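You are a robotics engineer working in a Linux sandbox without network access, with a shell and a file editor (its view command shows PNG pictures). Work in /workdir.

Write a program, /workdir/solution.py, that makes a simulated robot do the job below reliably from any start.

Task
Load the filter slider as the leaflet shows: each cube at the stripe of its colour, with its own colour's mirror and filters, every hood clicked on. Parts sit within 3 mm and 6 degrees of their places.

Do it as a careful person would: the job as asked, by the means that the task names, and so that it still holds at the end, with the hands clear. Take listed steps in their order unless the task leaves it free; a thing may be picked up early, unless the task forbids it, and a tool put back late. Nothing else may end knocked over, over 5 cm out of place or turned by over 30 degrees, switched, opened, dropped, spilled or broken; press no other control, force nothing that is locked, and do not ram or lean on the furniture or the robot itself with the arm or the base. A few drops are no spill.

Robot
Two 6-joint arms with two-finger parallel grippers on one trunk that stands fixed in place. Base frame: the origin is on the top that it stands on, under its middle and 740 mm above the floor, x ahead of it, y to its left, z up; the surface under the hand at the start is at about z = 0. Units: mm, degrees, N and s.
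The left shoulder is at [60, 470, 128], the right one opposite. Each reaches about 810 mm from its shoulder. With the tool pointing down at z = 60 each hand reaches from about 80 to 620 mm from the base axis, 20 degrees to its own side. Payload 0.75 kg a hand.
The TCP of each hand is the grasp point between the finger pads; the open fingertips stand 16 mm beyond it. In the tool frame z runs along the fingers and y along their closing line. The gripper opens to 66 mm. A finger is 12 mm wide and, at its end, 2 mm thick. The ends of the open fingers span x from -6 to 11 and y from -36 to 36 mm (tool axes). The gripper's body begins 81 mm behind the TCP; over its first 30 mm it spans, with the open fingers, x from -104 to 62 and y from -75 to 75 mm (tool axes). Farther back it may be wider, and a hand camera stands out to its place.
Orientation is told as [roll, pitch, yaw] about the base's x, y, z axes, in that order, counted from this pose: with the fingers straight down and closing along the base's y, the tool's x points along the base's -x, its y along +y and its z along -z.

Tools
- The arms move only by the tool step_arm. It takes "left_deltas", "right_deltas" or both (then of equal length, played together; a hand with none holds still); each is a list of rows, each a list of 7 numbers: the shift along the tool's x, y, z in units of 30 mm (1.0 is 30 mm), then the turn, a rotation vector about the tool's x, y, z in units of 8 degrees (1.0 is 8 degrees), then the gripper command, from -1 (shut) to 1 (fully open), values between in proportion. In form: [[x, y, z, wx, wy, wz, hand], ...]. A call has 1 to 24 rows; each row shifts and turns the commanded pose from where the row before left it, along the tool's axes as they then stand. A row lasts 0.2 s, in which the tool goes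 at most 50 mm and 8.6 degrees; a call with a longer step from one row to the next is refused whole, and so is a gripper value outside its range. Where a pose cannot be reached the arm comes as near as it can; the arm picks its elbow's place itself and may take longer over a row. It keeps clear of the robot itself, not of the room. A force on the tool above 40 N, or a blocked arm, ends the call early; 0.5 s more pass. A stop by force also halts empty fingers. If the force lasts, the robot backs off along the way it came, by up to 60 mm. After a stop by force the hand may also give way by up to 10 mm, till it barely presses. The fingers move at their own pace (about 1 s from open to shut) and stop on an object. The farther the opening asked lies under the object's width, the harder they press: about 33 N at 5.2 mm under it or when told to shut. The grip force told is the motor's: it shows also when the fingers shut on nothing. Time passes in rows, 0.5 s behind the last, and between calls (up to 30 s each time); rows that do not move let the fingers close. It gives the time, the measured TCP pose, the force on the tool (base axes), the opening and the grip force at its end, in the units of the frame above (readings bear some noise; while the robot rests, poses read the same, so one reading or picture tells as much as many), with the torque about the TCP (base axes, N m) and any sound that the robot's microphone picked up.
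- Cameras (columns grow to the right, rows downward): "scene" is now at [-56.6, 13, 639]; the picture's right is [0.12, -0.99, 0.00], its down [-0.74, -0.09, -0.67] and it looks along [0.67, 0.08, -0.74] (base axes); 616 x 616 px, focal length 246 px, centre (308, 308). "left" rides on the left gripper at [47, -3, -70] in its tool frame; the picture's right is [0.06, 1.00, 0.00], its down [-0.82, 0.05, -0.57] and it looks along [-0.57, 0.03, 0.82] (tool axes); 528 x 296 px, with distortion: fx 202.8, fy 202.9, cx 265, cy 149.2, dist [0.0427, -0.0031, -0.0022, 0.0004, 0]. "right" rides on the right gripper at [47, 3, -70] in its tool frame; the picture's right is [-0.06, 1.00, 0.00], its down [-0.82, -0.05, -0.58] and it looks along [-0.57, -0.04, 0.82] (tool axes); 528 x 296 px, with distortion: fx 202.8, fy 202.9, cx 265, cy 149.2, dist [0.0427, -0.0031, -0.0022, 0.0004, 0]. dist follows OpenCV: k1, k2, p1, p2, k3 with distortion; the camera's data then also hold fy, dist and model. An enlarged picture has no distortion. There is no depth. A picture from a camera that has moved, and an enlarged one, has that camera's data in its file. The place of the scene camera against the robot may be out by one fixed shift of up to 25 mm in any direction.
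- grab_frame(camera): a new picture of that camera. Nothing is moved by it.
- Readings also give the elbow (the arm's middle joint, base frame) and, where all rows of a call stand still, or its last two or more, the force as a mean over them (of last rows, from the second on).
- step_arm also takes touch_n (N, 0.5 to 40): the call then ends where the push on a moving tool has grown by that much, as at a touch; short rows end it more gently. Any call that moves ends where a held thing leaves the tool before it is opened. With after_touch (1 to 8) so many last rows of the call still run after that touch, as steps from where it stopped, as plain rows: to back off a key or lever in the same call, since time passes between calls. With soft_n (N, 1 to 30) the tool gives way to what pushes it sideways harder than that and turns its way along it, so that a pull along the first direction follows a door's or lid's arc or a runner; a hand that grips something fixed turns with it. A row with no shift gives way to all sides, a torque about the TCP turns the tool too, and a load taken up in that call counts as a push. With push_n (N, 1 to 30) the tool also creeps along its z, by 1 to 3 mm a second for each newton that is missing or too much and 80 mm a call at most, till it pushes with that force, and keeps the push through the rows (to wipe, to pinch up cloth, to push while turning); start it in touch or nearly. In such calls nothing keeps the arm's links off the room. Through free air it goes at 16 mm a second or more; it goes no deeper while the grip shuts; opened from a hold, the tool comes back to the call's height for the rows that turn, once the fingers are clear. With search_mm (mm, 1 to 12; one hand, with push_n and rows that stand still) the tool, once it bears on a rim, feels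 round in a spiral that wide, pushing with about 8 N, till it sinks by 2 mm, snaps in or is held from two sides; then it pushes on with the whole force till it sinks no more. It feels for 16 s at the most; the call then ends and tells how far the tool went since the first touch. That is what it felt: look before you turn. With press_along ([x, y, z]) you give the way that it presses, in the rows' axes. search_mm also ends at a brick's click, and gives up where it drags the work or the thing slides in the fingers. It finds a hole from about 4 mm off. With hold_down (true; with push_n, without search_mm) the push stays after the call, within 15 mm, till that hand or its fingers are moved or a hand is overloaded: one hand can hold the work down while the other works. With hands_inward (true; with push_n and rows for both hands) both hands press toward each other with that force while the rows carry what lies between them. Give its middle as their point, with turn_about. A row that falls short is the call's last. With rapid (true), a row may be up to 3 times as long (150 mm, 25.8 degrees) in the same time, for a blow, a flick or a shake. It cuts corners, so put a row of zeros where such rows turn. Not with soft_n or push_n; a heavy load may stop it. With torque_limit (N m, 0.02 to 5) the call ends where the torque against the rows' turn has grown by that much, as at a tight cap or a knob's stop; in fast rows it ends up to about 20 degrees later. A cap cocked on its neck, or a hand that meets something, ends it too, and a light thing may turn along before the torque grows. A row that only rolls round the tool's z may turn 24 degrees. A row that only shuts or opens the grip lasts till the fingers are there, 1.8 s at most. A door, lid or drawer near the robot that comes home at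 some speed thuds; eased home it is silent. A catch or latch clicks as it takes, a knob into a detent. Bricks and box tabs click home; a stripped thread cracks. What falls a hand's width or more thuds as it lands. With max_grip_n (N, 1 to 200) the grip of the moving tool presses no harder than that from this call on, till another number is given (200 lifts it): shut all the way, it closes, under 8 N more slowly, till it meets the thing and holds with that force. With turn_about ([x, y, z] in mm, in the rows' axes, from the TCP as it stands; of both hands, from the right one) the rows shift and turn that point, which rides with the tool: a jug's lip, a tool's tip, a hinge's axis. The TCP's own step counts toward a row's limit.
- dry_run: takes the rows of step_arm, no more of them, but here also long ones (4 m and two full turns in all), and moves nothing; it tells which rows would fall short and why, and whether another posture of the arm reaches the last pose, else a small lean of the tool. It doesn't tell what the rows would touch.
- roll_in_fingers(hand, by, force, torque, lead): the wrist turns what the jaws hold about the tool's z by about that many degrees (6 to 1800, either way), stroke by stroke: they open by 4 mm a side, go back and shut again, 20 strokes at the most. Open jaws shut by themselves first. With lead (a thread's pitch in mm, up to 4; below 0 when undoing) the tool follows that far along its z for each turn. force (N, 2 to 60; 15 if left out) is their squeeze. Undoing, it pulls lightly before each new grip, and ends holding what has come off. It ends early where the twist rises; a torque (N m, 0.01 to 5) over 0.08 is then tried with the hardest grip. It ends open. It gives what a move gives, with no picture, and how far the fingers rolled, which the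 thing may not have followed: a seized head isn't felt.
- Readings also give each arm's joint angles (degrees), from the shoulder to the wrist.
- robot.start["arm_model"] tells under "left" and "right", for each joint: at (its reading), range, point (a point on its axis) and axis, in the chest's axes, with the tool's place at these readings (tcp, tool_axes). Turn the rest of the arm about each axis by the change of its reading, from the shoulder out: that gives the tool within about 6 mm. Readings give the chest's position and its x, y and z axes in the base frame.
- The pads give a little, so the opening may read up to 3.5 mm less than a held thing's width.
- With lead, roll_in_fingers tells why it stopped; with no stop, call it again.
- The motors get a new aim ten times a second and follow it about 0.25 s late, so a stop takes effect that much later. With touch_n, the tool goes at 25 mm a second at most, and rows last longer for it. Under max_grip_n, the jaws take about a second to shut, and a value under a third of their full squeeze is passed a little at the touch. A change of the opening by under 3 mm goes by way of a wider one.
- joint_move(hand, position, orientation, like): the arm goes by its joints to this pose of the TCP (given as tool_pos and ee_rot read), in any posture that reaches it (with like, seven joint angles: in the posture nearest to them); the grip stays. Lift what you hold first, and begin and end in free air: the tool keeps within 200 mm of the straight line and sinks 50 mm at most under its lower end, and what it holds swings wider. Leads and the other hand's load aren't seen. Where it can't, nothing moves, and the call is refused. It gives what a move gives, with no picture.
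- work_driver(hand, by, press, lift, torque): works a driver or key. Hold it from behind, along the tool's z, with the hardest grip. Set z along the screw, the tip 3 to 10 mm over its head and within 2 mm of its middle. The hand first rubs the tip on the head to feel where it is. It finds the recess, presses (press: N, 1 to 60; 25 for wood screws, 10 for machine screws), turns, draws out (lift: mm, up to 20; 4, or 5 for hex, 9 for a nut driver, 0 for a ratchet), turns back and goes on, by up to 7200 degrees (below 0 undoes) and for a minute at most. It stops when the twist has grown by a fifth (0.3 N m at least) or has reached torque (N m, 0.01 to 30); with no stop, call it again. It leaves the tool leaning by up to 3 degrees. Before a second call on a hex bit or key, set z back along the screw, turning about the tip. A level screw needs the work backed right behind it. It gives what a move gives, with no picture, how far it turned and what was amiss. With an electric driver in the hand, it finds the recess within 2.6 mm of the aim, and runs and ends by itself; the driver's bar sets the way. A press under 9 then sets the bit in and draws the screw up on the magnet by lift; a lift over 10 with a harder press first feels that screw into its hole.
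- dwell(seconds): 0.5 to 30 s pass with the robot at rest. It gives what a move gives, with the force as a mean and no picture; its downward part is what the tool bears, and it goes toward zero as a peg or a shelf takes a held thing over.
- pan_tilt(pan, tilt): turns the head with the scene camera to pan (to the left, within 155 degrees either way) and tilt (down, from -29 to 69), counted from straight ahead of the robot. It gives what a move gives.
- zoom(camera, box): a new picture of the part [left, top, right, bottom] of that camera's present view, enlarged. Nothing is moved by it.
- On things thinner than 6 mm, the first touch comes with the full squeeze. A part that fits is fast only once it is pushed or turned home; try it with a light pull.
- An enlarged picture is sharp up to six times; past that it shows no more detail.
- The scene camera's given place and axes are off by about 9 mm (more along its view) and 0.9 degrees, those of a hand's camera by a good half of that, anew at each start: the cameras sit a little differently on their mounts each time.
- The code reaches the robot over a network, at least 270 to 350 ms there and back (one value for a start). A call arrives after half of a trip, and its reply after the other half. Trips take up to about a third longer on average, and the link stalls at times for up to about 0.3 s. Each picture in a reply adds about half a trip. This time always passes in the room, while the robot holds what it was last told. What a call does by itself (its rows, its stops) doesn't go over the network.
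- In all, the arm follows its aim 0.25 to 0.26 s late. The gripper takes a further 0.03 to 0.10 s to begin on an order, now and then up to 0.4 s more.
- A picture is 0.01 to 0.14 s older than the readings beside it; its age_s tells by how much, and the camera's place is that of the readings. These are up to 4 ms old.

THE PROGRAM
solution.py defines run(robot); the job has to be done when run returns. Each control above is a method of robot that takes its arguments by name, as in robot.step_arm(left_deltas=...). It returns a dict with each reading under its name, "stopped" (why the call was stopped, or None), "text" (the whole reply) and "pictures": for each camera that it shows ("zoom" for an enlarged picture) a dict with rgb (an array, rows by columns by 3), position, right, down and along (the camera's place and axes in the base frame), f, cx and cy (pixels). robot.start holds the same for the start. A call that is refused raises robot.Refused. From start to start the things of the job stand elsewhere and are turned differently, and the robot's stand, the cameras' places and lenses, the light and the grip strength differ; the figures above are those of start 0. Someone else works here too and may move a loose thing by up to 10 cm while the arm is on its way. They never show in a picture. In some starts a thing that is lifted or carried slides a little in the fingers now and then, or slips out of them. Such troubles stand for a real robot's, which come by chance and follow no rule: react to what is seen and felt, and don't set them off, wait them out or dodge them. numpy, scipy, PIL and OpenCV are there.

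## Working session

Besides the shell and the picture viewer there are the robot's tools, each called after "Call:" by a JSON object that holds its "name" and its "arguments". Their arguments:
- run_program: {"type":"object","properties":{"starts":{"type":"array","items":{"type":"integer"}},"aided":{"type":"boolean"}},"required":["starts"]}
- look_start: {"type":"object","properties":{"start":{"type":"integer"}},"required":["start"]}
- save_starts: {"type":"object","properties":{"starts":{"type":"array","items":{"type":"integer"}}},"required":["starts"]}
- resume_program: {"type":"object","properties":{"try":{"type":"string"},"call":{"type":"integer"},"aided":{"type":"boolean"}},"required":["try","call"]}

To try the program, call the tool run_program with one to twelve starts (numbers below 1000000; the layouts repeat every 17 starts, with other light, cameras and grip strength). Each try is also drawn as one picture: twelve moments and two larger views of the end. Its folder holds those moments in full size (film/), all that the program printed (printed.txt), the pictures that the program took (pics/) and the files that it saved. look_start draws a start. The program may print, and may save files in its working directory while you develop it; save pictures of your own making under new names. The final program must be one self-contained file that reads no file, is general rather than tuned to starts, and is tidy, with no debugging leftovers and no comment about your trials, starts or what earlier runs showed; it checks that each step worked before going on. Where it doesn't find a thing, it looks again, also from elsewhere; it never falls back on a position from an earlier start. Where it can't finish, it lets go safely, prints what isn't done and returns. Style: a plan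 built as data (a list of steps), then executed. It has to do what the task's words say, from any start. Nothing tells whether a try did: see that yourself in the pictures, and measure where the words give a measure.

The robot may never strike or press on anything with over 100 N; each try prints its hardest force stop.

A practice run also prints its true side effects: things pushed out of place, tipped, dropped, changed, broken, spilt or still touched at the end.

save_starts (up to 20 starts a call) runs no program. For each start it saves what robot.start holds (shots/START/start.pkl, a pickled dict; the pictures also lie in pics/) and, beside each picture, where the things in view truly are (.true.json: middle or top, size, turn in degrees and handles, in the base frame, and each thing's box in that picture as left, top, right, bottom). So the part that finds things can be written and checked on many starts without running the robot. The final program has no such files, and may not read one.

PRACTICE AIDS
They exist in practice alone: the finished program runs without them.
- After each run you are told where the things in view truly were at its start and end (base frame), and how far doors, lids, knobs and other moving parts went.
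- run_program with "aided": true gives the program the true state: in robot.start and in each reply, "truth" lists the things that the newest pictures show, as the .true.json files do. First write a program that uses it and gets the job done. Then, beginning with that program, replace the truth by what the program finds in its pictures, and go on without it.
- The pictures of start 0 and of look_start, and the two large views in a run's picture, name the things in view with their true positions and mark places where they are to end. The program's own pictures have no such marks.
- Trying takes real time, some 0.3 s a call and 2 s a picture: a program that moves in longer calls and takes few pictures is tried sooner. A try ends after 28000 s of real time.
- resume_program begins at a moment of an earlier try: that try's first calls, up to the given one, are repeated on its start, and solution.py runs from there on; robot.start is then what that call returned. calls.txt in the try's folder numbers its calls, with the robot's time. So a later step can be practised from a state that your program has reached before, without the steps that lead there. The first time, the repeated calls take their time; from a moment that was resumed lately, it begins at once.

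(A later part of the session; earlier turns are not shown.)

```bash
cd /workdir && cat src/e_world.py src/f_survey.py
```

```text
# ---------------------------------------------------------------- the things and where they are

SIZES = {'slider': (292, 84, 26), 'rack': (180, 132, 49), 'leaflet': (330, 422, 264), 'cube': (56, 56, CUBE_TOP),
         'hood': (56, 56, KNOB_TOP), **{kind: (*size, OPTIC_TOP) for kind, size in OPTICS.items()}}
SEAT_PLAY = {'cube': spread(0.6, 0.6, 0.4, 0.5, 0.5, 1.2), 'hood': spread(0.6, 0.6, 0.6, 0.7, 0.7, 1.2),
             **{kind: spread(0.6, 0.6, 0.5, 1.5, 1.2, 1.5) for kind in OPTICS}}
GRIP_PLAY = spread(1.2, 0.5, 1.5, 2.0, 3.0, 1.2)
SIGHTING_NOISE = spread(0.7, 0.7, 0.9, 0.4, 0.4, 0.4)
STANDING, FALLEN = spread(4, 4, 0.1, 0.05, 0.05, 1.5), spread(4, 4, 4, 5, 5, 5)
CLEAR_VIEW = 0.5


class Thing:
    """A part on the table (no parent), in a seat of another part, or in a hand."""

    def __init__(self, kind, colour=None, local=None, parent=None):
        self.kind, self.colour, self.local, self.parent = kind, colour, local, parent
        self.home = local
        self.lost = local is None
        self.checked = self.clicked = False

    def __str__(self):
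        return f'{self.colour} {self.kind}' if self.colour else self.kind

    @property
    def pose(self):
        return self.local if self.parent is None else self.parent.pose @ self.local

    @property
    def root(self):
        return self.parent.root if isinstance(self.parent, Thing) else self

    @property
    def standing(self):
        return lean_of(self.pose) < 2 and abs(self.pose[2, 3]) < 2

    def corners(self, margin=0.0, where=None):
        length, width, height = SIZES[self.kind]
        outline = rectangle(length + 2 * margin, width + 2 * margin)
        return apply(self.pose if where is None else where, np.r_[lifted(outline, 0), lifted(outline, height)])


class World:
    """The things and the arms, with a Kalman filter over the arms' joint offsets and the things' poses.

    `chart` is the frame in which the scene camera sees the table; the filter learns how far that is out.
    """

    def __init__(self, robot):
        self.robot = robot
        self.arms = [Arm(robot, side) for side in SHOULDERS]
        self.slider, self.rack, self.leaflet = (Thing(kind) for kind in ('slider', 'rack', 'leaflet'))
        self.things = [self.slider, self.rack, self.leaflet]
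        self.things += [Thing('cube', colour) for colour in COLOURS] + [Thing('hood') for _ in COLOURS]
        self.pockets = {}
        self.chart = Thing('chart', local=np.eye(4))
        self.rows = {owner: np.arange(6) + 6 * k for k, owner in enumerate([*self.arms, self.chart])}
        self.doubt = np.diag(np.r_[np.full(12, 1.8), spread(15, 12, 0, 0, 0, 0.8)] ** 2)

    def put(self, thing, where, sigma, charted=False):
        """Notes that a thing is loose on the table, about at this pose (if `charted`, in the chart's frame)."""
        if thing not in self.rows:
            self.rows[thing] = len(self.doubt) + np.arange(6)
            self.doubt = np.pad(self.doubt, (0, 6))
        thing.parent, thing.local, thing.lost = None, self.chart.local @ where if charted else where, False
        rows, chart = self.rows[thing], self.rows[self.chart]
        tie = jacobian_of(lambda x: log(inv(where) @ exp(x) @ where), np.zeros(6), 1e-6) * charted
        self.doubt[rows] = tie @ self.doubt[chart]
        self.doubt[:, rows] = self.doubt[:, chart] @ tie.T
        self.doubt[rows, rows] += sigma ** 2

    def named(self, kind, colour=None):
        return [thing for thing in self.things if (thing.kind, thing.colour) == (kind, colour)]

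    def children(self, parent):
        return [thing for thing in self.things if thing.parent is parent]

    def held(self, arm):
        return next(iter(self.children(arm)), None)

    def loose(self):
        return [thing for thing in self.things if thing.parent is None and not thing.lost]

    def whole(self, thing, without=None):
        """The shape of a thing together with all that sits in it."""
        shape = Shape()
        shape.add(SHAPES[thing.kind], np.eye(4))
        for child in self.children(thing):
            if child is not without:
                shape.add(self.whole(child, without), child.local)
        return shape

    def linearised(self, arm, root):
        """The filter's rows that bear on how an arm sees a thing, and how that view changes with them."""
        def view(x):
            return inv(forward(arm.side, arm.joints + arm.offsets + x[:6])) @ root.pose @ exp(x[6:])

        back, rows = inv(view(np.zeros(12))), np.r_[self.rows[arm], self.rows[root]]
        slope = jacobian_of(lambda x: log(back @ view(x)), np.zeros(12), 1e-5)
        return rows, slope, slope @ self.doubt[np.ix_(rows, rows)] @ slope.T + np.diag(SIGHTING_NOISE ** 2)

    def unsure(self, arm, thing):
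        """The standard deviations of where an arm will find a thing."""
        return np.sqrt(np.diag(self.linearised(arm, thing.root)[2]))

    def learn(self, arm, root, seen):
        """Takes in that a thing on the table was seen at this pose."""
        miss = log(inv(root.pose) @ seen)
        rows, slope, expected = self.linearised(arm, root)
        if miss @ np.linalg.solve(expected, miss) > 25:
            self.put(root, root.pose, 6 * (STANDING if root.standing else FALLEN))
            rows, slope, expected = self.linearised(arm, root)
        gain = self.doubt[:, rows] @ slope.T @ np.linalg.inv(expected)
        self.doubt = self.doubt - gain @ expected @ gain.T
        change = gain @ miss
        for owner, own in self.rows.items():
            if isinstance(owner, Arm):
                owner.offsets = owner.offsets + change[own]
            elif owner.parent is None:
                owner.local = owner.local @ exp(change[own])

    def see_held(self, arm, picture):
        """Fits what a hand holds, searching between the fingers if it has slid there."""
        thing = self.held(arm)
        fingers = Body(finger_shape(arm.gap), arm.pose, matched=False, margin=1.5)
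        body = Body(SHAPES[thing.kind], thing.pose, GRIP_PLAY)
        fit([picture], [body, fingers], (2.5, 1.5, 1.0, 0.6))
        if body.share < 0.7:
            slid = Body(body.shape, thing.pose, GRIP_PLAY)
            moves = apply(turn('x', 90), disc(14, 1.5)) @ thing.local[:3, :3]
            swings = [inv(thing.local) @ turn('y', angle) @ thing.local for angle in steps_within(32, 4)]
            locate(picture, slid, [slid, fingers], moves, swings, 1.5)
            body = max(body, slid, key=lambda option: option.merit)
        if body.share < 0.4:
            raise Trouble(f'the {thing} does not show between the fingers')
        thing.local = inv(arm.pose) @ body.pose
        return Body(body.shape, body.pose, GRIP_PLAY, margin=1.5)

    def see(self, arm, thing, points=None, guess=None, check=False):
        """Pictures a thing with the hand's camera and returns its pose, in the frame of the arm's pose.

        What the hand holds is fitted in the same picture. With a `guess` from a moment ago no search is made.
        With `check`, it is measured afresh how the thing sits in its seat.
        """
        root, held = thing.root, self.held(arm)
        self.doubt[self.rows[arm], self.rows[arm]] += 0.08 ** 2
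        sigma = self.unsure(arm, thing) + SIGHTING_NOISE
        radius = 8 + 2.5 * sigma[:2].max()
        picture = arm.picture(thing.corners(radius) if points is None else points)
        inner = inv(root.pose) @ thing.pose
        base = Body(self.whole(root), root.pose if guess is None else guess @ inv(inner), sigma)
        others = [Body(finger_shape(arm.gap), arm.pose, matched=False, margin=1.5)]
        others += [Body(self.whole(other), other.pose, matched=False, margin=3.0) for other in self.loose()
                   if other is not root and norm((other.pose - thing.pose)[:2, 3]) < 220 and radius < 30]
        load = [self.see_held(arm, picture)] if held else []
        if guess is None:
            variants = [flat(0, 0, yaw, lift) for yaw in steps_within(2.5 * sigma[5] / DEG, 3.0)
                        for lift in steps_within(2.5 * sigma[2], 10.0)]
            cover = [Body(body.shape, body.pose, matched=False, margin=2.0) for body in load]
            step = 2.0 if radius < 30 else 3.0
            locate(picture, base, [base] + others + cover, disc(radius, step), variants, step)
        body = base
        if thing is not root:
            base.shape = self.whole(root, thing)
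            body = Body(self.whole(thing), inner, SEAT_PLAY[thing.kind] * (4 if check else 1), base)
        bodies = list(dict.fromkeys([base, body]))
        if check:
            fit([picture], [base] + others + [Body(body.shape, body.pose, matched=False, margin=4.0)])
            lifts = np.outer(np.arange(-4.5, 30, 1.5), (0, 0, 1))
            locate(picture, body, bodies + others, lifts, [np.eye(4)], 1.5, 3)
        fit([picture], bodies + load + others, (1.5, 1.0, 0.7, 0.5, 0.4, 0.3))
        share = sum(part.found for part in bodies) / max(sum(part.seen for part in bodies), 30.0)
        if share < CLEAR_VIEW or body.share < (CLEAR_VIEW if check else 0.4 if guess is None else 0.0):
            raise Trouble(f'the {thing} does not show where it was expected')
        in_hand = inv(arm.pose) @ body.pose
        if held:
            held.local = inv(arm.pose) @ load[0].pose
        if check:
            thing.local, thing.checked = thing.local @ inv(inner) @ body.local, True
        self.learn(arm, root, base.pose)
        return arm.pose @ in_hand
# ---------------------------------------------------------------- the view from the scene camera

TABLE = np.stack(np.meshgrid(np.arange(30.0, 720, 3), np.arange(-620.0, 620, 3), indexing='ij'), -1)
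ROBOT = Body(robot_shape(), np.eye(4), matched=False, margin=12.0)
SEARCH_AREAS = {'slider': ((270, 80), 240, np.arange(0, 360, 5)), 'rack': ((320, 320), 270, np.arange(0, 180, 5)),
                'leaflet': ((500, 100), 330, steps_within(30, 3))}


def overview(robot):
    """The table in one large picture, pieced together from enlarged ones brought to the same brightness."""
    whole = robot.grab_frame(camera='scene')['pictures']['scene']['rgb']
    side, tiles, gains = len(whole) // 4, [], []
    for top, left in itertools.product(range(side, 4 * side, side), range(0, 4 * side, side)):
        tiles.append(enlarged(robot, 'scene', (left, top, left + side, top + side)))
        small = cv2.resize(tiles[-1].rgb, (side, side), interpolation=cv2.INTER_AREA) + 1.0
        part = whole[top:top + side, left:left + side] + 1.0
        usable = np.maximum(small, part).max(2) < 245
        gains.append(np.median((part / small)[usable]) if usable.any() else 1.0)
    even = [cv2.convertScaleAbs(tile.rgb, alpha=gain / max(gains)) for tile, gain in zip(tiles, gains)]
    picture = tiles[0]
    picture.rgb = np.vstack([np.hstack(even[k:k + 4]) for k in (0, 4, 8)])
    picture.size = np.array(picture.rgb.shape[1::-1])
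    return picture


def tints(rgb):
    """How far red, green and blue each stand out above the other two; over 1 counts as that colour."""
    return rgb / (np.maximum(np.roll(rgb, 1, -1), np.roll(rgb, 2, -1)) + 5) / (1.3, 1.1, 1.1)


def rack_with_tabs():
    shape, tab = rack_shape(), Shape(2.0)
    tab.block(rectangle(16, 6), OPTIC_SHOULDER, OPTIC_TOP, foot=0)
    for place in RACK_PLACES:
        shape.add(tab, place)
    return shape


class Survey:
    """One look at the whole table, which puts all that is loose on the chart."""

    def __init__(self, world, eye):
        self.world = world
        self.picture = overview(world.robot)
        self.picture.eye = self.picture.told if eye is None else eye
        self.levelled = eye is not None
        self.found = {}
        for thing in [thing for thing in world.things if thing.parent is None]:
            body = self.stays(thing) or (self.fixture(thing) if thing.kind in SEARCH_AREAS else self.part(thing))
            thing.lost = body is None
            if body:
                self.found[thing] = body
                if eye is None and thing.kind != 'leaflet':
                    self.level()
        for thing, body in self.found.items():
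            where = body.pose
            if lean_of(where) < 4 and abs(where[2, 3]) < 8:
                world.put(thing, flat(*where[:2, 3], yaw_of(where)), STANDING, charted=True)
            else:
                world.put(thing, where, FALLEN, charted=True)

    def covers(self):
        return [ROBOT] + [Body(body.shape, body.pose, matched=False, margin=2.0) for body in self.found.values()]

    def search(self, thing, where, radius, variants, step, shape=None):
        """The best fit of a thing round a pose; a coarse search is followed by a fine one."""
        body = Body(shape or self.world.whole(thing), where, spread(5, 5, 3 if self.levelled else 20, 1, 1, 4))
        corners = np.concatenate([thing.corners(0, where @ variant) for variant in variants])
        part = self.picture.part(np.concatenate([corners + aside for aside in lifted(circle(radius + 25), 0)]))
        locate(part, body, [body] + self.covers(), disc(radius, step), variants, step, 5)
        if step > 3:
            where = flat(*body.pose[:2, 3], yaw_of(body.pose)) if self.levelled else body.pose
            return self.search(thing, where, 14, [turn('z', yaw) for yaw in steps_within(6, 2)], 2.5, shape)
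        taken = any(norm(body.pose[:3, 3] - other.pose[:3, 3]) < 20 for other in self.found.values())
        return body if body.share > 0.6 and body.seen > 30 and not taken else None

    def stays(self, thing):
        """The thing, if it is still where it was."""
        if thing.lost or not thing.standing:
            return None
        body = self.search(thing, inv(self.world.chart.local) @ thing.pose, 9, [np.eye(4)], 3.0)
        return body if body and body.share > 0.75 else None

    def fixture(self, thing):
        middle, radius, yaws = SEARCH_AREAS[thing.kind]
        if thing.local is not None:
            last = inv(self.world.chart.local) @ thing.pose
            middle, radius, yaws = last[:2, 3], 140, yaw_of(last) + steps_within(60, 4)
        shape = rack_with_tabs() if thing.local is None and thing.kind == 'rack' else None
        return self.search(thing, shift(*middle), radius, [turn('z', yaw) for yaw in yaws], 7.0, shape)

    def spots(self, colour, size, height):
        """Places, best first, where a patch about `size` mm wide has this colour (None: is dark)."""
        points = np.dstack([TABLE, np.full(TABLE.shape[:2], height)])
        rgb = self.picture.colours(points)
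        tint = tints(rgb)
        if colour:
            mask = tint[..., COLOURS.index(colour)] > 1
        else:
            mask = (rgb.max(-1) < 0.5 * np.median(rgb.max(-1))) & (tint.max(-1) < 1)
        mask[mask] = ~hidden(points[mask], self.picture.eye[:3, 3], self.covers())
        inner, outer = (cv2.GaussianBlur(mask.astype(np.float32), (0, 0), size / part) for part in (9, 4))
        filled = inner - outer
        for _ in range(6):
            best = np.unravel_index(filled.argmax(), filled.shape)
            if filled[best] > 0.12:
                yield TABLE[best]
            filled[np.linalg.norm(TABLE - TABLE[best], axis=-1) < 0.8 * size] = 0

    def part(self, thing):
        yaws, best = np.arange(0, 90 if thing.kind == 'hood' else 360, 7.5), None
        for spot in self.spots(thing.colour, 56, 22.0):
            body = self.search(thing, shift(*spot), 24, [turn('z', yaw) for yaw in yaws], 3.0)
            if body and (best is None or body.share > best.share):
                best = body
            if best and best.share > 0.8:
                break
        return best

    def level(self):
        """Corrects the camera's height and tilt so that what was found stands on the table."""
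        eye = self.picture.eye[:3, 3]
        table = Body(None, pose(eye), spread(0.01, 0.01, 15, 1, 1, 0.001))
        bodies = []
        for body in self.found.values():
            foot = eye + (body.pose[:3, 3] - eye) * eye[2] / (eye[2] - body.pose[2, 3])
            bodies.append(Body(body.shape, flat(*(foot - eye)[:2], yaw_of(body.pose), -eye[2]),
                               spread(20, 20, 0.05, 0.01, 0.01, 3), table))
        part = self.picture.part(np.concatenate([thing.corners(20, body.pose) for thing, body in self.found.items()]))
        fit([part], [table] + bodies, (6, 4, 2.5, 1.5, 1.0, 0.7))
        back = pose(eye) @ inv(table.pose)
        self.picture.eye, self.levelled = back @ self.picture.eye, True
        for body, levelled in zip(self.found.values(), bodies):
            body.local = back @ levelled.pose

    def tint_along(self, a, b, where):
        """The mean tints along a line, given in the frame `where`."""
        return tints(self.picture.colours(apply(where, np.linspace(a, b, 20)))).mean(0)

    def read_colours(self):
        """Reads the stripes' colours, and which optic stands in which place of the rack."""
        world = self.world
        slider, rack = self.found[world.slider].pose, self.found[world.rack].pose
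        stripes = [self.tint_along((-18, 0, 0), (18, 0, 0), slider @ stripe) for stripe in STRIPES]
        for k, colour in zip(*linear_sum_assignment(stripes, maximize=True)):
            world.pockets[COLOURS[colour]] = POCKETS[k]
        scores = []
        for place in RACK_PLACES:
            bodies = [Body(SHAPES[kind], rack @ place, spread(0.7, 0.7, 0.7, 0.5, 0.5, 0.5)) for kind in OPTICS]
            for body in bodies:
                fit([self.picture], [body, Body(SHAPES['rack'], rack, matched=False)], (1.5, 1.0, 0.7, 0.5))
            tint = self.tint_along((-6, 0, 40), (6, 0, 40), rack @ place)
            scores.append([body.share + 2 * (k == tint.argmax()) for body in bodies for k in range(3)])
        optics = list(itertools.product(OPTICS, COLOURS))
        for place, optic in zip(*linear_sum_assignment(scores, maximize=True)):
            world.things.append(Thing(*optics[optic], RACK_PLACES[place], world.rack))
```

```bash
cd /workdir && cat src/g_plan.py src/h_job.py
```

```text
# ---------------------------------------------------------------- choosing grips and ways

Grip = namedtuple('Grip', 'tip width opening release cost')
Leg = namedtuple('Leg', 'arm grip host seat cost')
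PALM = palm_hull()
PLANNED_STRETCH = 584.0
RELAY_COST = 1.6


def grips_of(kind):
    """The ways to hold a part: the fingertips' pose in its frame, its width there, and the openings to use."""
    if kind in OPTICS:
        thickness = OPTICS[kind][1]
        pinches = [(yaw, 34, thickness, 22, 11, 0.0) for yaw in (0, 180)]
        pinches += [(yaw, 34, 16, 30, 22, 0.7) for yaw in (90, 270)]
    else:
        pinches = [(yaw, 16 if kind == 'cube' else 9, 56, 66, 66, 0.0) for yaw in (0, 90, 180, 270)]
    return [Grip(flat(0, 0, yaw, height) @ turn('y', tilt) @ DOWN, *rest)
            for yaw, height, *rest in pinches for tilt in steps_within(32, 8)]


def gap_between(shape, where, room):
    """The least distance between a shape at a pose and the things in the room, the table included."""
    points = apply(where, shape.points)
    near = room.points[np.abs(room.points - where[:3, 3]).max(1) < 280]
    return min(points[:, 2].min(), room.distances(points).min(),
               shape.distances(apply(inv(where), near)).min(initial=np.inf))


class Planner:
    """Chooses how to move one thing (or an empty hand) among all the others as they stand now."""

    def __init__(self, world, thing=None):
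        self.world, self.thing = world, thing
        self.room = Shape()
        self.room.add(ROBOT.shape, np.eye(4))
        for other in world.loose():
            if other is not thing:
                self.room.add(world.whole(other, thing), other.pose)
        self.fingers = functools.cache(finger_hull)

    def strain(self, arm, tip, gap, rise):
        """How awkward it is to bring the fingertips straight down to a pose; infinite if it cannot be done."""
        lean = 180 - lean_of(tip)
        stretch = norm(wrist_from(arm.side, shift(z=rise) @ tip))
        if lean > 55 or stretch > PLANNED_STRETCH:
            return np.inf
        q = inverse(arm.side, tip)
        travel = np.minimum(q - JOINT_RANGE[0], JOINT_RANGE[1] - q).min()
        if travel < 8:
            return np.inf
        fingers, palm = gap_between(self.fingers(gap), tip, self.room), gap_between(PALM, tip, self.room)
        if fingers < 1.5 or palm < 3:
            return np.inf
        tight = np.clip([1 - fingers / 8, 1 - palm / 35, 1 - travel / 25, (stretch - 555) / 40], 0, None)
        return (lean / 20) ** 2 + tight ** 2 @ (1.0, 2.0, 1.0, 0.5) + (q[5] / 600) ** 2

    def holds(self, where, taking):
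        """All arms and grips that can take the thing at a pose, or leave it there, with their strain."""
        options = [(self.strain(arm, where @ grip.tip, grip.opening if taking else grip.release, 25 if taking else 40)
                    + grip.cost, arm, grip) for arm in self.world.arms for grip in grips_of(self.thing.kind)]
        return sorted((option for option in options if option[0] < np.inf), key=lambda option: option[0])

    def cheapest(self, holds, where, taking):
        """The least total strain of these holds when they are also used at another pose."""
        best = (np.inf, None, None)
        for cost, arm, grip in holds:
            if cost + ((180 - lean_of(where @ grip.tip)) / 20) ** 2 < best[0]:
                cost += self.strain(arm, where @ grip.tip, grip.opening if taking else grip.release, 40)
                best = min(best, (cost, arm, grip), key=lambda option: option[0])
        return best

    def free_spots(self, count):
        """Clear places on the table; those that both arms reach come first."""
        grid = np.array([(x, y, 10.0) for x in range(110, 420, 20) for y in range(-400, 420, 20)])
        space = self.room.distances(grid)
        far = np.max([np.linalg.norm(grid[:, :2] - shoulder[:2], axis=1) for shoulder in SHOULDERS.values()], axis=0)
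        spots = []
        for k in np.argsort(np.maximum(far, 540) - 1.5 * np.minimum(space, 75)):
            if space[k] > 52 and len(spots) < count and all(norm(grid[k, :2] - spot) > 45 for spot in spots):
                spots.append(grid[k, :2])
        return spots

    def rests(self):
        """Where the thing may wait between two grips: (host or None for the table, pose there)."""
        if self.thing.kind in OPTICS:
            return [(self.world.rack, self.thing.home)]
        return [(None, flat(*spot, yaw)) for spot in self.free_spots(8) for yaw in range(0, 180, 30)]

    def next_leg(self, host, seat, in_hand=None):
        """The first leg of the best way to a seat: straight there, or to a rest for another grip."""
        start = [(0.0, *in_hand)] if in_hand else self.holds(self.thing.pose, True)
        cost, arm, grip = self.cheapest(start, host.pose @ seat, False)
        best = Leg(arm, grip, host, seat, cost)
        finish = self.holds(host.pose @ seat, False)
        if not start or not finish or cost <= start[0][0] + finish[0][0] + RELAY_COST:
            return best
        for rest_host, rest in self.rests():
            where = rest if rest_host is None else rest_host.pose @ rest
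            cost, arm, grip = self.cheapest(start, where, False)
            if cost + RELAY_COST + finish[0][0] < best.cost:
                cost += RELAY_COST + self.cheapest(finish, where, True)[0]
                best = min(best, Leg(arm, grip, rest_host, rest, cost), key=lambda leg: leg.cost)
        return best

    def way(self, arm, goal, margin):
        """Stops on a way to a pose: up, over by the lowest way that keeps the margin, and down."""
        hand = Shape()
        held = self.world.held(arm)
        for shape, where in [(PALM, np.eye(4)), (finger_hull(arm.opening), np.eye(4))] + (
                [(SHAPES[held.kind], held.local)] if held else []):
            hand.add(shape, where)
        start, best = arm.pose, (-np.inf, None)
        for height, back in itertools.product(range(60, 260, 20), (0, 90, 180)):
            up, over = (leaned(arm.side, shift(z=max(0.0, height - tip[2, 3])) @ tip) for tip in (start, goal))
            stops = [up, over]
            if back:
                middle = between(arm.side, up, over, [0.5])[0]
                stops.insert(1, leaned(arm.side, shift(max(-back, 150 - middle[0, 3])) @ middle))
            gap = np.inf
            for a, b in zip(stops, stops[1:]):
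                for tip in between(arm.side, a, b, np.linspace(0, 1, 13)):
                    if gap > best[0]:
                        gap = min(gap, gap_between(hand, tip, self.room))
            if gap > best[0] + 2:
                best = (gap, stops + [goal])
            if gap >= margin:
                break
        return best[1]
# ---------------------------------------------------------------- the job

Step = namedtuple('Step', 'kind colour')
PLAN = [Step(kind, colour) for kind in ('cube', 'mirror', 'narrow filter', 'wide filter', 'hood') for colour in COLOURS]
RIMS = {'slider': (5,), 'rack': (13,), 'cube': (30,)}
HOOD_RIMS = (21, 6)
ALIGNED = spread(0.6, 0.6, 2.2, 1.0, 1.0, 0.8)
SEATED = spread(2.0, 2.0, 1.8, 4.0, 4.0, 4.0)
TRIES = 8


class Job:
    """Carries out the steps, and sorts things out when one goes wrong."""

    def __init__(self, robot):
        self.robot = robot
        self.world = World(robot)
        self.eye = None
        self.busy = None
        self.grip = None

    # ------------------------------------------------------------ looking round

    def begin(self):
        for arm in self.world.arms:
            arm.anchor(max(0.0, 240 - arm.pose[2, 3]))
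            arm.move(parking(arm))
        for arm in self.world.arms:
            if not arm.find_fingers():
                raise Trouble(f'the {arm.side} fingers do not show in their camera')
        self.robot.pan_tilt(pan=0, tilt=48)
        survey = Survey(self.world, None)
        self.eye = survey.picture.eye
        if self.world.slider.lost or self.world.rack.lost or self.world.leaflet.lost:
            raise Trouble('the slider, the rack or the leaflet does not show')
        survey.read_colours()

    def use(self, arm):
        """Parks the arm that worked last, unless it is this one."""
        if self.busy not in (arm, None):
            self.travel(self.busy, parking(self.busy))
        self.busy = arm

    def travel(self, arm, goal, margin=20.0):
        goal = leaned(arm.side, goal)
        for stop in Planner(self.world).way(arm, goal, margin):
            if np.abs(log(inv(arm.pose) @ stop) / spread(4, 4, 4, 2, 2, 2)).max() > 1:
                arm.move(stop)

    def approach(self, arm, thing, tip):
        """Brings the hand to where it has a good view of a thing that it is to reach at the pose `tip`."""
        self.use(arm)
        doubt = 2 * self.world.unsure(arm, thing)[2]
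        self.travel(arm, shift(z=doubt) @ tip, 18 + doubt)

    # ------------------------------------------------------------ taking and leaving

    def take(self, arm, thing, grip):
        world = self.world
        above = thing.corners()[:, 2].max() - (thing.pose @ grip.tip)[2, 3] + 4
        arm.opening = grip.opening
        self.approach(arm, thing, shift(z=above + 55) @ thing.pose @ grip.tip @ shift(20))
        seen = world.see(arm, thing, None if thing.parent is None else thing.corners(60))
        arm.move(leaned(arm.side, shift(z=above + 12) @ seen @ grip.tip), 20)
        seen = world.see(arm, thing, thing.corners(12, seen), seen)
        arm.move(shift(z=above) @ seen @ grip.tip, 10)
        arm.settle(shift(z=above) @ seen @ grip.tip, spread(1, 1, 2.5, 1.2, 1.2, 1))
        seen = world.see(arm, thing, thing.corners(12, seen), seen)
        arm.move(seen @ grip.tip, 8)
        arm.settle(seen @ grip.tip, spread(1.2, 0.8, 1.2, 1.2, 1.2, 1))
        arm.grip(0.0)
        if not grip.width - 3.6 < arm.gap < grip.width + 1.5:
            width = arm.gap
            arm.grip(grip.opening)
            raise Trouble(f'the fingers closed to {width} mm on the {thing}')
        slack = log(inv(seen @ grip.tip) @ arm.pose) * (1, 0, 1, 1, 1, 0)
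        thing.parent, thing.local, self.grip = arm, inv(grip.tip @ exp(slack)), grip
        thing.checked = thing.clicked = False
        arm.move(leaned(arm.side, shift(z=40) @ arm.pose), 8, free=False)
        world.see_held(arm, arm.picture(thing.corners(12)))

    def lower(self, arm, thing, where, pace, free=False):
        arm.move(where @ inv(thing.local), pace, free)

    def insert(self, arm, thing, host, seat):
        """Lines the held thing up over each rim of its seat in turn, pushes it home and lets go."""
        world = self.world
        rims = HOOD_RIMS if thing.kind == 'hood' else RIMS[host.kind]

        def at(height):
            return seen @ seat @ shift(z=height)

        def height():
            return (inv(at(0)) @ thing.pose)[2, 3]

        def look():
            return world.see(arm, host, np.r_[thing.corners(4), thing.corners(16, at(rims[0]))[:4]], seen)

        seen = host.pose
        self.approach(arm, host, at(rims[0] + 40) @ inv(thing.local))
        seen = world.see(arm, host, np.r_[thing.corners(4), thing.corners(45, at(0))])
        arm.move(leaned(arm.side, at(rims[0] + 16) @ inv(thing.local)), 20)
        seen = look()
        for rim in rims:
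            for _ in range(4):
                self.lower(arm, thing, at(rim + 4), 6, True)
                for _ in range(4):
                    arm.settle(at(rim + 4), ALIGNED, thing.local, 8)
                    seen = look()
                    if np.abs(log(inv(at(rim + 4)) @ thing.pose) / ALIGNED).max() < 1.3:
                        break
                self.lower(arm, thing, at(rim - 6), 2)
                seen = look()
                if height() < rim - 2:
                    break
            else:
                raise Trouble(f'the {thing} does not go into its place')
        for press in (3, 6, 9, 12) if thing.kind == 'hood' else (1,):
            self.lower(arm, thing, at(-press), 3)
            if arm.heard:
                thing.clicked = True
                break
        self.let_go(arm, thing, host, seat)
        world.see(arm, thing, thing.corners(22), at(0), check=True)

    def lay(self, arm, thing, where):
        self.use(arm)
        self.travel(arm, shift(z=30) @ where @ inv(thing.local))
        self.world.see_held(arm, arm.picture(thing.corners(12)))
        self.lower(arm, thing, shift(z=6) @ where, 8, True)
        self.lower(arm, thing, shift(z=-2) @ where, 3)
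        self.let_go(arm, thing, None, where)

    def let_go(self, arm, thing, host, seat):
        if host is None:
            self.world.put(thing, seat, STANDING)
        else:
            thing.parent, thing.local = host, seat
        arm.grip(self.grip.release)
        arm.move(leaned(arm.side, shift(z=30) @ arm.pose), 8, free=False)
        arm.move(leaned(arm.side, shift(z=20) @ arm.pose @ shift(20)))

    # ------------------------------------------------------------ steps

    def seat_for(self, step):
        if step.kind == 'cube':
            return self.world.slider, self.world.pockets[step.colour]
        return self.world.named('cube', step.colour)[0], HOOD_SEAT if step.kind == 'hood' else SLOTS[step.kind]

    def part_for(self, step):
        """The step's part; of the hoods the one that is there already, else a held one, else the nearest."""
        if step.kind != 'hood':
            return self.world.named(*step)[0]
        cube = self.seat_for(step)[0]
        hoods = [hood for hood in self.world.named('hood') if hood.parent is cube or not isinstance(hood.parent, Thing)]
        return min(hoods, key=lambda hood: (hood.parent is None, hood.lost, hood.lost or norm((hood.pose - cube.pose)[:, 3])))

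    def is_done(self, step):
        thing, (host, seat) = self.part_for(step), self.seat_for(step)
        return (thing.parent is host and thing.checked and (thing.clicked or thing.kind != 'hood')
                and np.abs(log(inv(seat) @ thing.local) / SEATED).max() < 1)

    def advance(self, step):
        """Brings the step's part one leg nearer to its seat."""
        thing, (host, seat) = self.part_for(step), self.seat_for(step)
        for missing in (thing, host.root):
            if missing.lost:
                raise Trouble(f'the {missing} is not in sight')
        held = isinstance(thing.parent, Arm)
        in_hand = (thing.parent, self.grip._replace(tip=inv(thing.local))) if held else None
        leg = Planner(self.world, thing).next_leg(host, seat, in_hand)
        if leg.cost == np.inf:
            raise Trouble(f'there is no way to bring the {thing} to its place')
        if not held:
            self.take(leg.arm, thing, leg.grip)
        if leg.host is None:
            self.lay(leg.arm, thing, leg.seat)
        else:
            self.insert(leg.arm, thing, leg.host, leg.seat)

    def regroup(self):
        """Backs off upward, notes what has left the hand, parks and looks at the table anew."""
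        arm = self.busy
        if arm:
            arm.move(leaned(arm.side, shift(z=40) @ arm.pose), 8, free=False)
            thing = self.world.held(arm)
            if thing and arm.gap < 0.4 * self.grip.width:
                thing.parent, thing.local, thing.lost = None, thing.pose, True
            self.use(None)
            arm.anchor()
        Survey(self.world, self.eye)

    def do(self, step):
        """Works at a step until it is seen to be done; tells whether it is."""
        troubled = False
        for _ in range(TRIES):
            try:
                if troubled:
                    self.regroup()
                    troubled = False
                self.advance(step)
            except (Trouble, self.robot.Refused) as trouble:
                print(f'{step.colour} {step.kind}: {trouble}')
                troubled = True
            if self.is_done(step):
                return True
        return False


def parking(arm):
    return shift(260, 1.1 * SHOULDERS[arm.side][1], 290) @ DOWN


def run(robot):
    job = Job(robot)
    job.begin()
    for k, step in enumerate(PLAN):
        if not job.do(step):
            print('Not done:', ', '.join(f'{colour} {kind}' for kind, colour in PLAN[k:]))
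            break
    job.use(None)
```

```bash
cd /workdir && cat dev/hooks.py dev/devlog.py dev/ov.py dev/build.py tmp/sv.py tmp/sv2.py tmp/pl.py; ls runs; du -sh runs; df -h . | tail -1
```

```text
# ---- dev hooks
import sys as _sys; _sys.path.insert(0,'/workdir/dev')
import devlog as _dl, os as _os
np.set_printoptions(precision=2,suppress=True,linewidth=200)
_last={}; _n=[0]
_print=print; _txt=[]
def print(*a,**k):
    if not _txt: _txt.append(open('dev.txt','w'))
    _print(*a,**k,file=_txt[0],flush=True)
    if a and isinstance(a[0],str) and a[0][:1].isalpha(): _print('t=%d'%_last.get('t',0),*a,**k)
_fit0=fit
def fit(pictures,bodies,*a,**k):
    _fit0(pictures,bodies,*a,**k); _last['fit']=(pictures[0],bodies)
def _draw(pic,bodies,scale=1.5,text=''):
    im=cv2.resize(pic.rgb,None,fx=scale,fy=scale,interpolation=cv2.INTER_CUBIC)
    for b in bodies:
        if not b.matched: continue
        i,l,uv,n,side=edge_samples(pic,b,bodies)
        if not len(i): continue
        off,tr=seek_edges(pic,uv,n,side,3)
        for p,o,t in zip(uv,off,tr):
            cv2.circle(im,tuple(np.rint(((p+.5)*scale-.5)*16).astype(int)),16,(255,255,0) if t>.25 and abs(o)<1.1 else (255,0,255),-1,cv2.LINE_AA,4)
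    for c,w in (((0,0,0),3),((255,255,255),1)): cv2.putText(im,text,(4,16),0,.5,c,w,cv2.LINE_AA)
    return im
def _save(tag):
    if 'fit' not in _last: return
    _os.makedirs('ov',exist_ok=True); _n[0]+=1; pic,bodies=_last['fit']
    t='%d %s '%(_n[0],tag)+' '.join('%d/%d'%(b.found,b.seen) for b in bodies if b.matched)
    cv2.imwrite('ov/%03d.jpg'%_n[0],_draw(pic,bodies,text=t)[...,::-1],[cv2.IMWRITE_JPEG_QUALITY,88]); return t
def _tw(T): e=log(T); return np.r_[e[:3],e[3:]/DEG]
def _wrap(cls,name):
    f0=getattr(cls,name)
    def f(self,*a,**k):
        try: return f0(self,*a,**k)
        finally: print('     ',_save(name+' '+' '.join(str(x) for x in a if isinstance(x,Thing))),_state())
    setattr(cls,name,f)
_wrap(World,'see')
_send0=Arm.send
def _send(self,aims):
    b=self.joints.copy()
    try: _send0(self,aims)
    finally:
        _last['t']=self.reply['time']; _last['arm']=self
        self.robot.note('send',dict(side=self.side,aims=np.array(aims),before=b,after=self.joints.copy(),offsets=self.offsets.copy()))
        for l in self.reply['text'].split('\n'):
            if 'sound' in l or 'click' in l or 'heard' in l: print('    SOUND',l)
Arm.send=_send

def _state():
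    a=_last['arm']; return 't %.0f gap %.1f F %s'%(a.reply['time'],a.gap,a.reply[a.side+'_force'])
def _trace(cls,name,after=None):
    f0=getattr(cls,name)
    def f(self,*a,**k):
        print('  >',name,*[str(x) if isinstance(x,Thing) else x.side if isinstance(x,Arm) else 'lean %.0f w %d'%(180-lean_of(x.tip),x.width) if isinstance(x,Grip) else ' '.join(x) if isinstance(x,Step) else '' for x in a],'t=%d'%_last.get('t',0))
        r=f0(self,*a,**k)
        if after: after(self,*a)
        return r
    setattr(cls,name,f)
_trace(Job,'do'); _trace(Job,'take',lambda s,arm,t,g:print('     held',_save('held'),_tw(g.tip@t.local),'gap',arm.gap,'offsets',arm.offsets))
_trace(Job,'insert',lambda s,arm,t,h,seat:print('     SEAT',_tw(inv(seat)@t.local),t.clicked)); _trace(Job,'lay')
_trace(Job,'regroup',lambda s:print('     map',[(str(t),'lost' if t.lost else t.pose[:3,3].round().tolist()) for t in s.world.things if t.parent is None]))
_lower0=Job.lower
def _lower(self,arm,thing,where,*a):
    _lower0(self,arm,thing,where,*a); print('       lower miss',_tw(inv(where)@thing.pose),_state())
Job.lower=_lower
_settle0=Arm.settle
def _settle(self,goal,tol,tool=np.eye(4),tries=6):
    t0=self.reply['time']; ok=_settle0(self,goal,tol,tool,tries); print('       settle',ok,'%.0fs'%(self.reply['time']-t0),_tw(inv(goal)@self.pose@tool)); return ok
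Arm.settle=_settle
_run0=run
def run(robot): _run0(_dl.Recorder(robot))
"""Development only: records every call and reply of a try."""
import pickle, cv2, numpy as np
class Recorder:
    def __init__(self, robot, path='log.pkl'):
        self._r = robot; self._f = open(path, 'wb'); self.Refused = robot.Refused; self.start = robot.start
        self._dump('start', {}, robot.start)
    def _dump(self, name, kw, rep):
        if isinstance(rep, dict):
            rep = dict(rep)
            rep['pictures'] = {c: dict(p, rgb=cv2.imencode('.png', p['rgb'])[1]) for c, p in rep.get('pictures', {}).items()}
        pickle.dump((name, kw, rep), self._f); self._f.flush()
    def note(self, tag, data):
        self._dump('note', {'tag': tag, 'data': data}, None)
    def __getattr__(self, name):
        fn = getattr(self._r, name)
        def call(**kw):
            try:
                rep = fn(**kw)
            except self.Refused as e:
                self._dump(name, kw, 'REFUSED ' + str(e)); raise
            self._dump(name, kw, rep); return rep
        return call
def load(path, decode=True):
    out = []
    with open(path, 'rb') as f:
        while True:
            try: name, kw, rep = pickle.load(f)
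            except (EOFError, pickle.UnpicklingError): break
            if decode and isinstance(rep, dict):
                for p in rep['pictures'].values(): p['rgb'] = cv2.imdecode(p['rgb'], -1)
            out.append((name, kw, rep))
    return out
def sheet(ims, cols, path, scale=1.0):
    h = max(i.shape[0] for i in ims); w = max(i.shape[1] for i in ims)
    rows = (len(ims) + cols - 1) // cols
    g = np.zeros((rows * h, cols * w, 3), np.uint8)
    for k, i in enumerate(ims):
        g[k // cols * h:k // cols * h + i.shape[0], k % cols * w:k % cols * w + i.shape[1]] = i
    if scale != 1: g = cv2.resize(g, None, fx=scale, fy=scale, interpolation=cv2.INTER_AREA if scale < 1 else cv2.INTER_CUBIC)
    cv2.imwrite(path, g[..., ::-1])
def plot(panels, path, w=1300, h=170):
    """panels: list of (title, [(xs, ys, colour, line?)])"""
    ims = []
    for title, series in panels:
        im = np.full((h, w, 3), 255, np.uint8)
        X = np.concatenate([s[0] for s in series]); Y = np.concatenate([s[1] for s in series])
        fx = lambda x: 45 + (np.asarray(x) - X.min()) / max(np.ptp(X), 1e-9) * (w - 55)
        fy = lambda y: h - 8 - (np.asarray(y) - Y.min()) / max(np.ptp(Y), 1e-9) * (h - 16)
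        st = min((s for s in (.05, .1, .2, .5, 1, 2, 5, 10, 20, 50, 100) if np.ptp(Y) / s < 7), default=200)
        for y in np.arange(np.ceil(Y.min() / st) * st, Y.max(), st):
            cv2.line(im, (45, int(fy(y))), (w, int(fy(y))), (220,) * 3); cv2.putText(im, '%g' % round(y, 2), (2, int(fy(y)) + 4), 0, .4, (0, 0, 0))
        for xs, ys, c, line in series:
            P = np.rint(np.c_[fx(xs), fy(ys)]).astype(np.int32)
            if line: cv2.polylines(im, [P], False, c, 1, cv2.LINE_AA)
            for p in P: cv2.circle(im, tuple(p), 1 if line else 2, c, -1)
        cv2.putText(im, title, (50, 14), 0, .5, (0, 0, 0)); im[-1] = 0; ims.append(im)
    sheet(ims, 1, path)
import sys,cv2,glob; sys.path.insert(0,'/workdir/dev'); import devlog as dl
ims=[]
for a in sys.argv[3:]:
    r,ns=a.split(':'); d=sorted(glob.glob('/workdir/runs/%s'%(r if '_' in r else '*_start'+r)))[-1]
    ims+=[cv2.imread('%s/ov/%03d.jpg'%(d,int(n)))[...,::-1] for n in ns.split(',')]
dl.sheet(ims,int(sys.argv[1]),'/workdir/tmp/a.png',float(sys.argv[2]))
import sys,glob
src='\n\n'.join(open(f).read().rstrip('\n')+'\n' for f in sorted(glob.glob('/workdir/src/*.py')))
for f in sys.argv[1:]: src+='\n\n'+open(f).read()
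open('/workdir/solution.py','w').write(src)
import sys,glob; sys.path.insert(0,'/workdir/dev')
import devlog as dl
exec('\n'.join(open(f).read() for f in sorted(glob.glob('/workdir/src/*.py'))))
np.set_printoptions(precision=1,suppress=True,linewidth=200)
def rd(s): return glob.glob('/workdir/runs/01[23]_start%d'%s)[0]
def load(s):
    L=[e for e in dl.load(rd(s)+'/log.pkl') if e[0]!='note']
    z=[e for e in L if e[0]=='zoom']; g=[e for e in L if e[0]=='grab_frame']
    return L[0][2],z,g
def mosaic_of(z):
    P=[e[2]['pictures']['zoom'] for e in z]
    d=dict(P[0]); d['rgb']=np.vstack([np.hstack([p['rgb'] for p in P[4*j:4*j+4]]) for j in range(2)])
    p=Picture(d); p.eye=p.told; return p
def tiles_eq(z,full):
    P=[e[2]['pictures']['zoom'] for e in z]; out=[]
    for e,p in zip(z,P):
        l,t,r,b=e[1]['box']; ref=full['rgb'][t:b,l:r].astype(float); sm=cv2.resize(p['rgb'],ref.shape[1::-1],interpolation=cv2.INTER_AREA).astype(float)
        ok=(ref.max(2)<245)&(sm.max(2)<245)&(sm.min(2)>20)
        out.append(np.clip(p['rgb']*np.median(ref[ok]/sm[ok]),0,255).astype(np.uint8))
    d=dict(P[0]); d['rgb']=np.vstack([np.hstack(out[4*j:4*j+4]) for j in range(2)])
    p=Picture(d); p.eye=p.told; return p
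def draw(pic,bodies,scale=1):
    im=cv2.resize(pic.rgb,None,fx=scale,fy=scale,interpolation=cv2.INTER_CUBIC)
    for b in bodies:
        if not b.matched: continue
        i,l,uv,n,side=edge_samples(pic,b,bodies)
        if not len(i): continue
        off,tr=seek_edges(pic,uv,n,side,3)
        for p,o,t in zip(uv,off,tr):
            cv2.circle(im,tuple(np.rint(((p+.5)*scale-.5)*16).astype(int)),14,(255,255,0) if t>.25 and abs(o)<1.1 else (255,0,255),-1,cv2.LINE_AA,4)
    return im
class Fake:
    def __init__(s,n): s.start,s.z,s.g=load(n)
    def grab_frame(s,camera): return s.g[0][2]
    def zoom(s,camera,box):
        for e in s.z:
            if list(e[1]['box'])==[int(v) for v in box]: return e[2]
        p=dict(s.z[0][2]['pictures']['zoom']); l,t,r,b=[int(v) for v in box]
        p['rgb']=cv2.resize(s.g[0][2]['pictures']['scene']['rgb'][t:b,l:r],(616,616),interpolation=cv2.INTER_CUBIC); return {'pictures':{'zoom':p}}
exec(open('/workdir/tmp/sv.py').read())
import time,pickle
for s in map(int,sys.argv[1:]):
    r=Fake(s); w=World(r); t0=time.time(); S=Survey(w,None); S.read_colours(); tr=r.g[0][2]['truth']; dt=time.time()-t0
    err=[]
    for t in w.things:
        if t.lost: print('LOST',t); continue
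        if t.kind in ('rack','leaflet'): continue
        nm={'slider':'filter slider','cube':'filter cube','hood':'light hood'}.get(t.kind,t.kind)
        P=t.pose@shift(13*(t.kind=='slider'))
        c=min([u for u in tr if u['name']==nm],key=lambda u:norm(P[:2,3]-u['centre'][:2]))
        err.append([*(P[:2,3]-c['centre'][:2]),wrap(yaw_of(P)-c['yaw'],{'hood':90,'cube':360,'slider':360}.get(t.kind,180))])
    err=np.array(err); m=np.median(err,0)
    print(s,'%.0fs'%dt,'off',m,'dev',np.abs(err-m).max(0),'shares',np.array([b.share*10 for b in S.found.values()]).round().astype(int),'leaf',w.leaflet.pose[:2,3].round(),''.join(t.colour[0]+t.kind[0] for t in sorted(w.children(w.rack),key=lambda t:(t.local[1,3],t.local[0,3]))),flush=True)
    pickle.dump(([(t.kind,t.colour,t.local,t.parent is not None) for t in w.things],w.pockets),open('/workdir/tmp/map%d.pkl'%s,'wb'))
import resource; print(resource.getrusage(0).ru_maxrss//1024,'MB')
exec(open('/workdir/tmp/sv.py').read())
import pickle,time
for s in map(int,sys.argv[1:]):
    r=Fake(s); J=Job(r); w=J.world; th,w.pockets=pickle.load(open('/workdir/tmp/map%d.pkl'%s,'rb'))
    tr=r.g[0][2]['truth']; off=apply(flat(*tr[0]['centre'][:2],tr[0]['yaw']),(-13,0,0))-th[0][2][:3,3]
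    for t,(k,c,l,p) in zip(w.things,th): w.put(t,pose(off)@l,STANDING)
    for k,c,l,p in th[9:]: w.things.append(Thing(k,c,l,w.rack))
    out=[]; t0=time.time()
    for st in PLAN:
        o=''
        for i in range(4):
            t=J.part_for(st); host,seat=J.seat_for(st); leg=Planner(w,t).next_leg(host,seat)
            if leg.arm is None: o+='FAIL'; t.parent,t.local=host,seat; break
            o+='%s%d%s'%(leg.arm.side[0].upper(),round(180-lean_of(leg.grip.tip)),'w'*(leg.grip.width==16))
            if leg.host is None: w.put(t,leg.seat,STANDING); o+='>'
            else: t.parent,t.local=leg.host,leg.seat
            if leg.host is host: o+='(%.0f)'%leg.cost if leg.cost>1.5 else ''; break
        out.append(o)
    print(s,' | '.join(' '.join(out[k:k+3]) for k in range(0,15,3)),'%.0fs'%(time.time()-t0),flush=True)
002_start6
003_start6
004_start6
005_start1
005_start10
005_start2
005_start4
006_start14
006_start6
007_start2
007_start3
008_start2
009_start11
009_start2
009_start3
009_start4
010_start3
010_start4
011_start11
011_start2
011_start3
012_start100
012_start101
012_start102
012_start103
012_start104
012_start105
012_start106
012_start107
012_start108
013_start109
013_start110
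013_start111
013_start112
013_start113
013_start114
013_start115
013_start116
014_start102
014_start105
014_start108
014_start112
1.1G	runs
/dev/vda        252G  2.5G   79G   4% /
```

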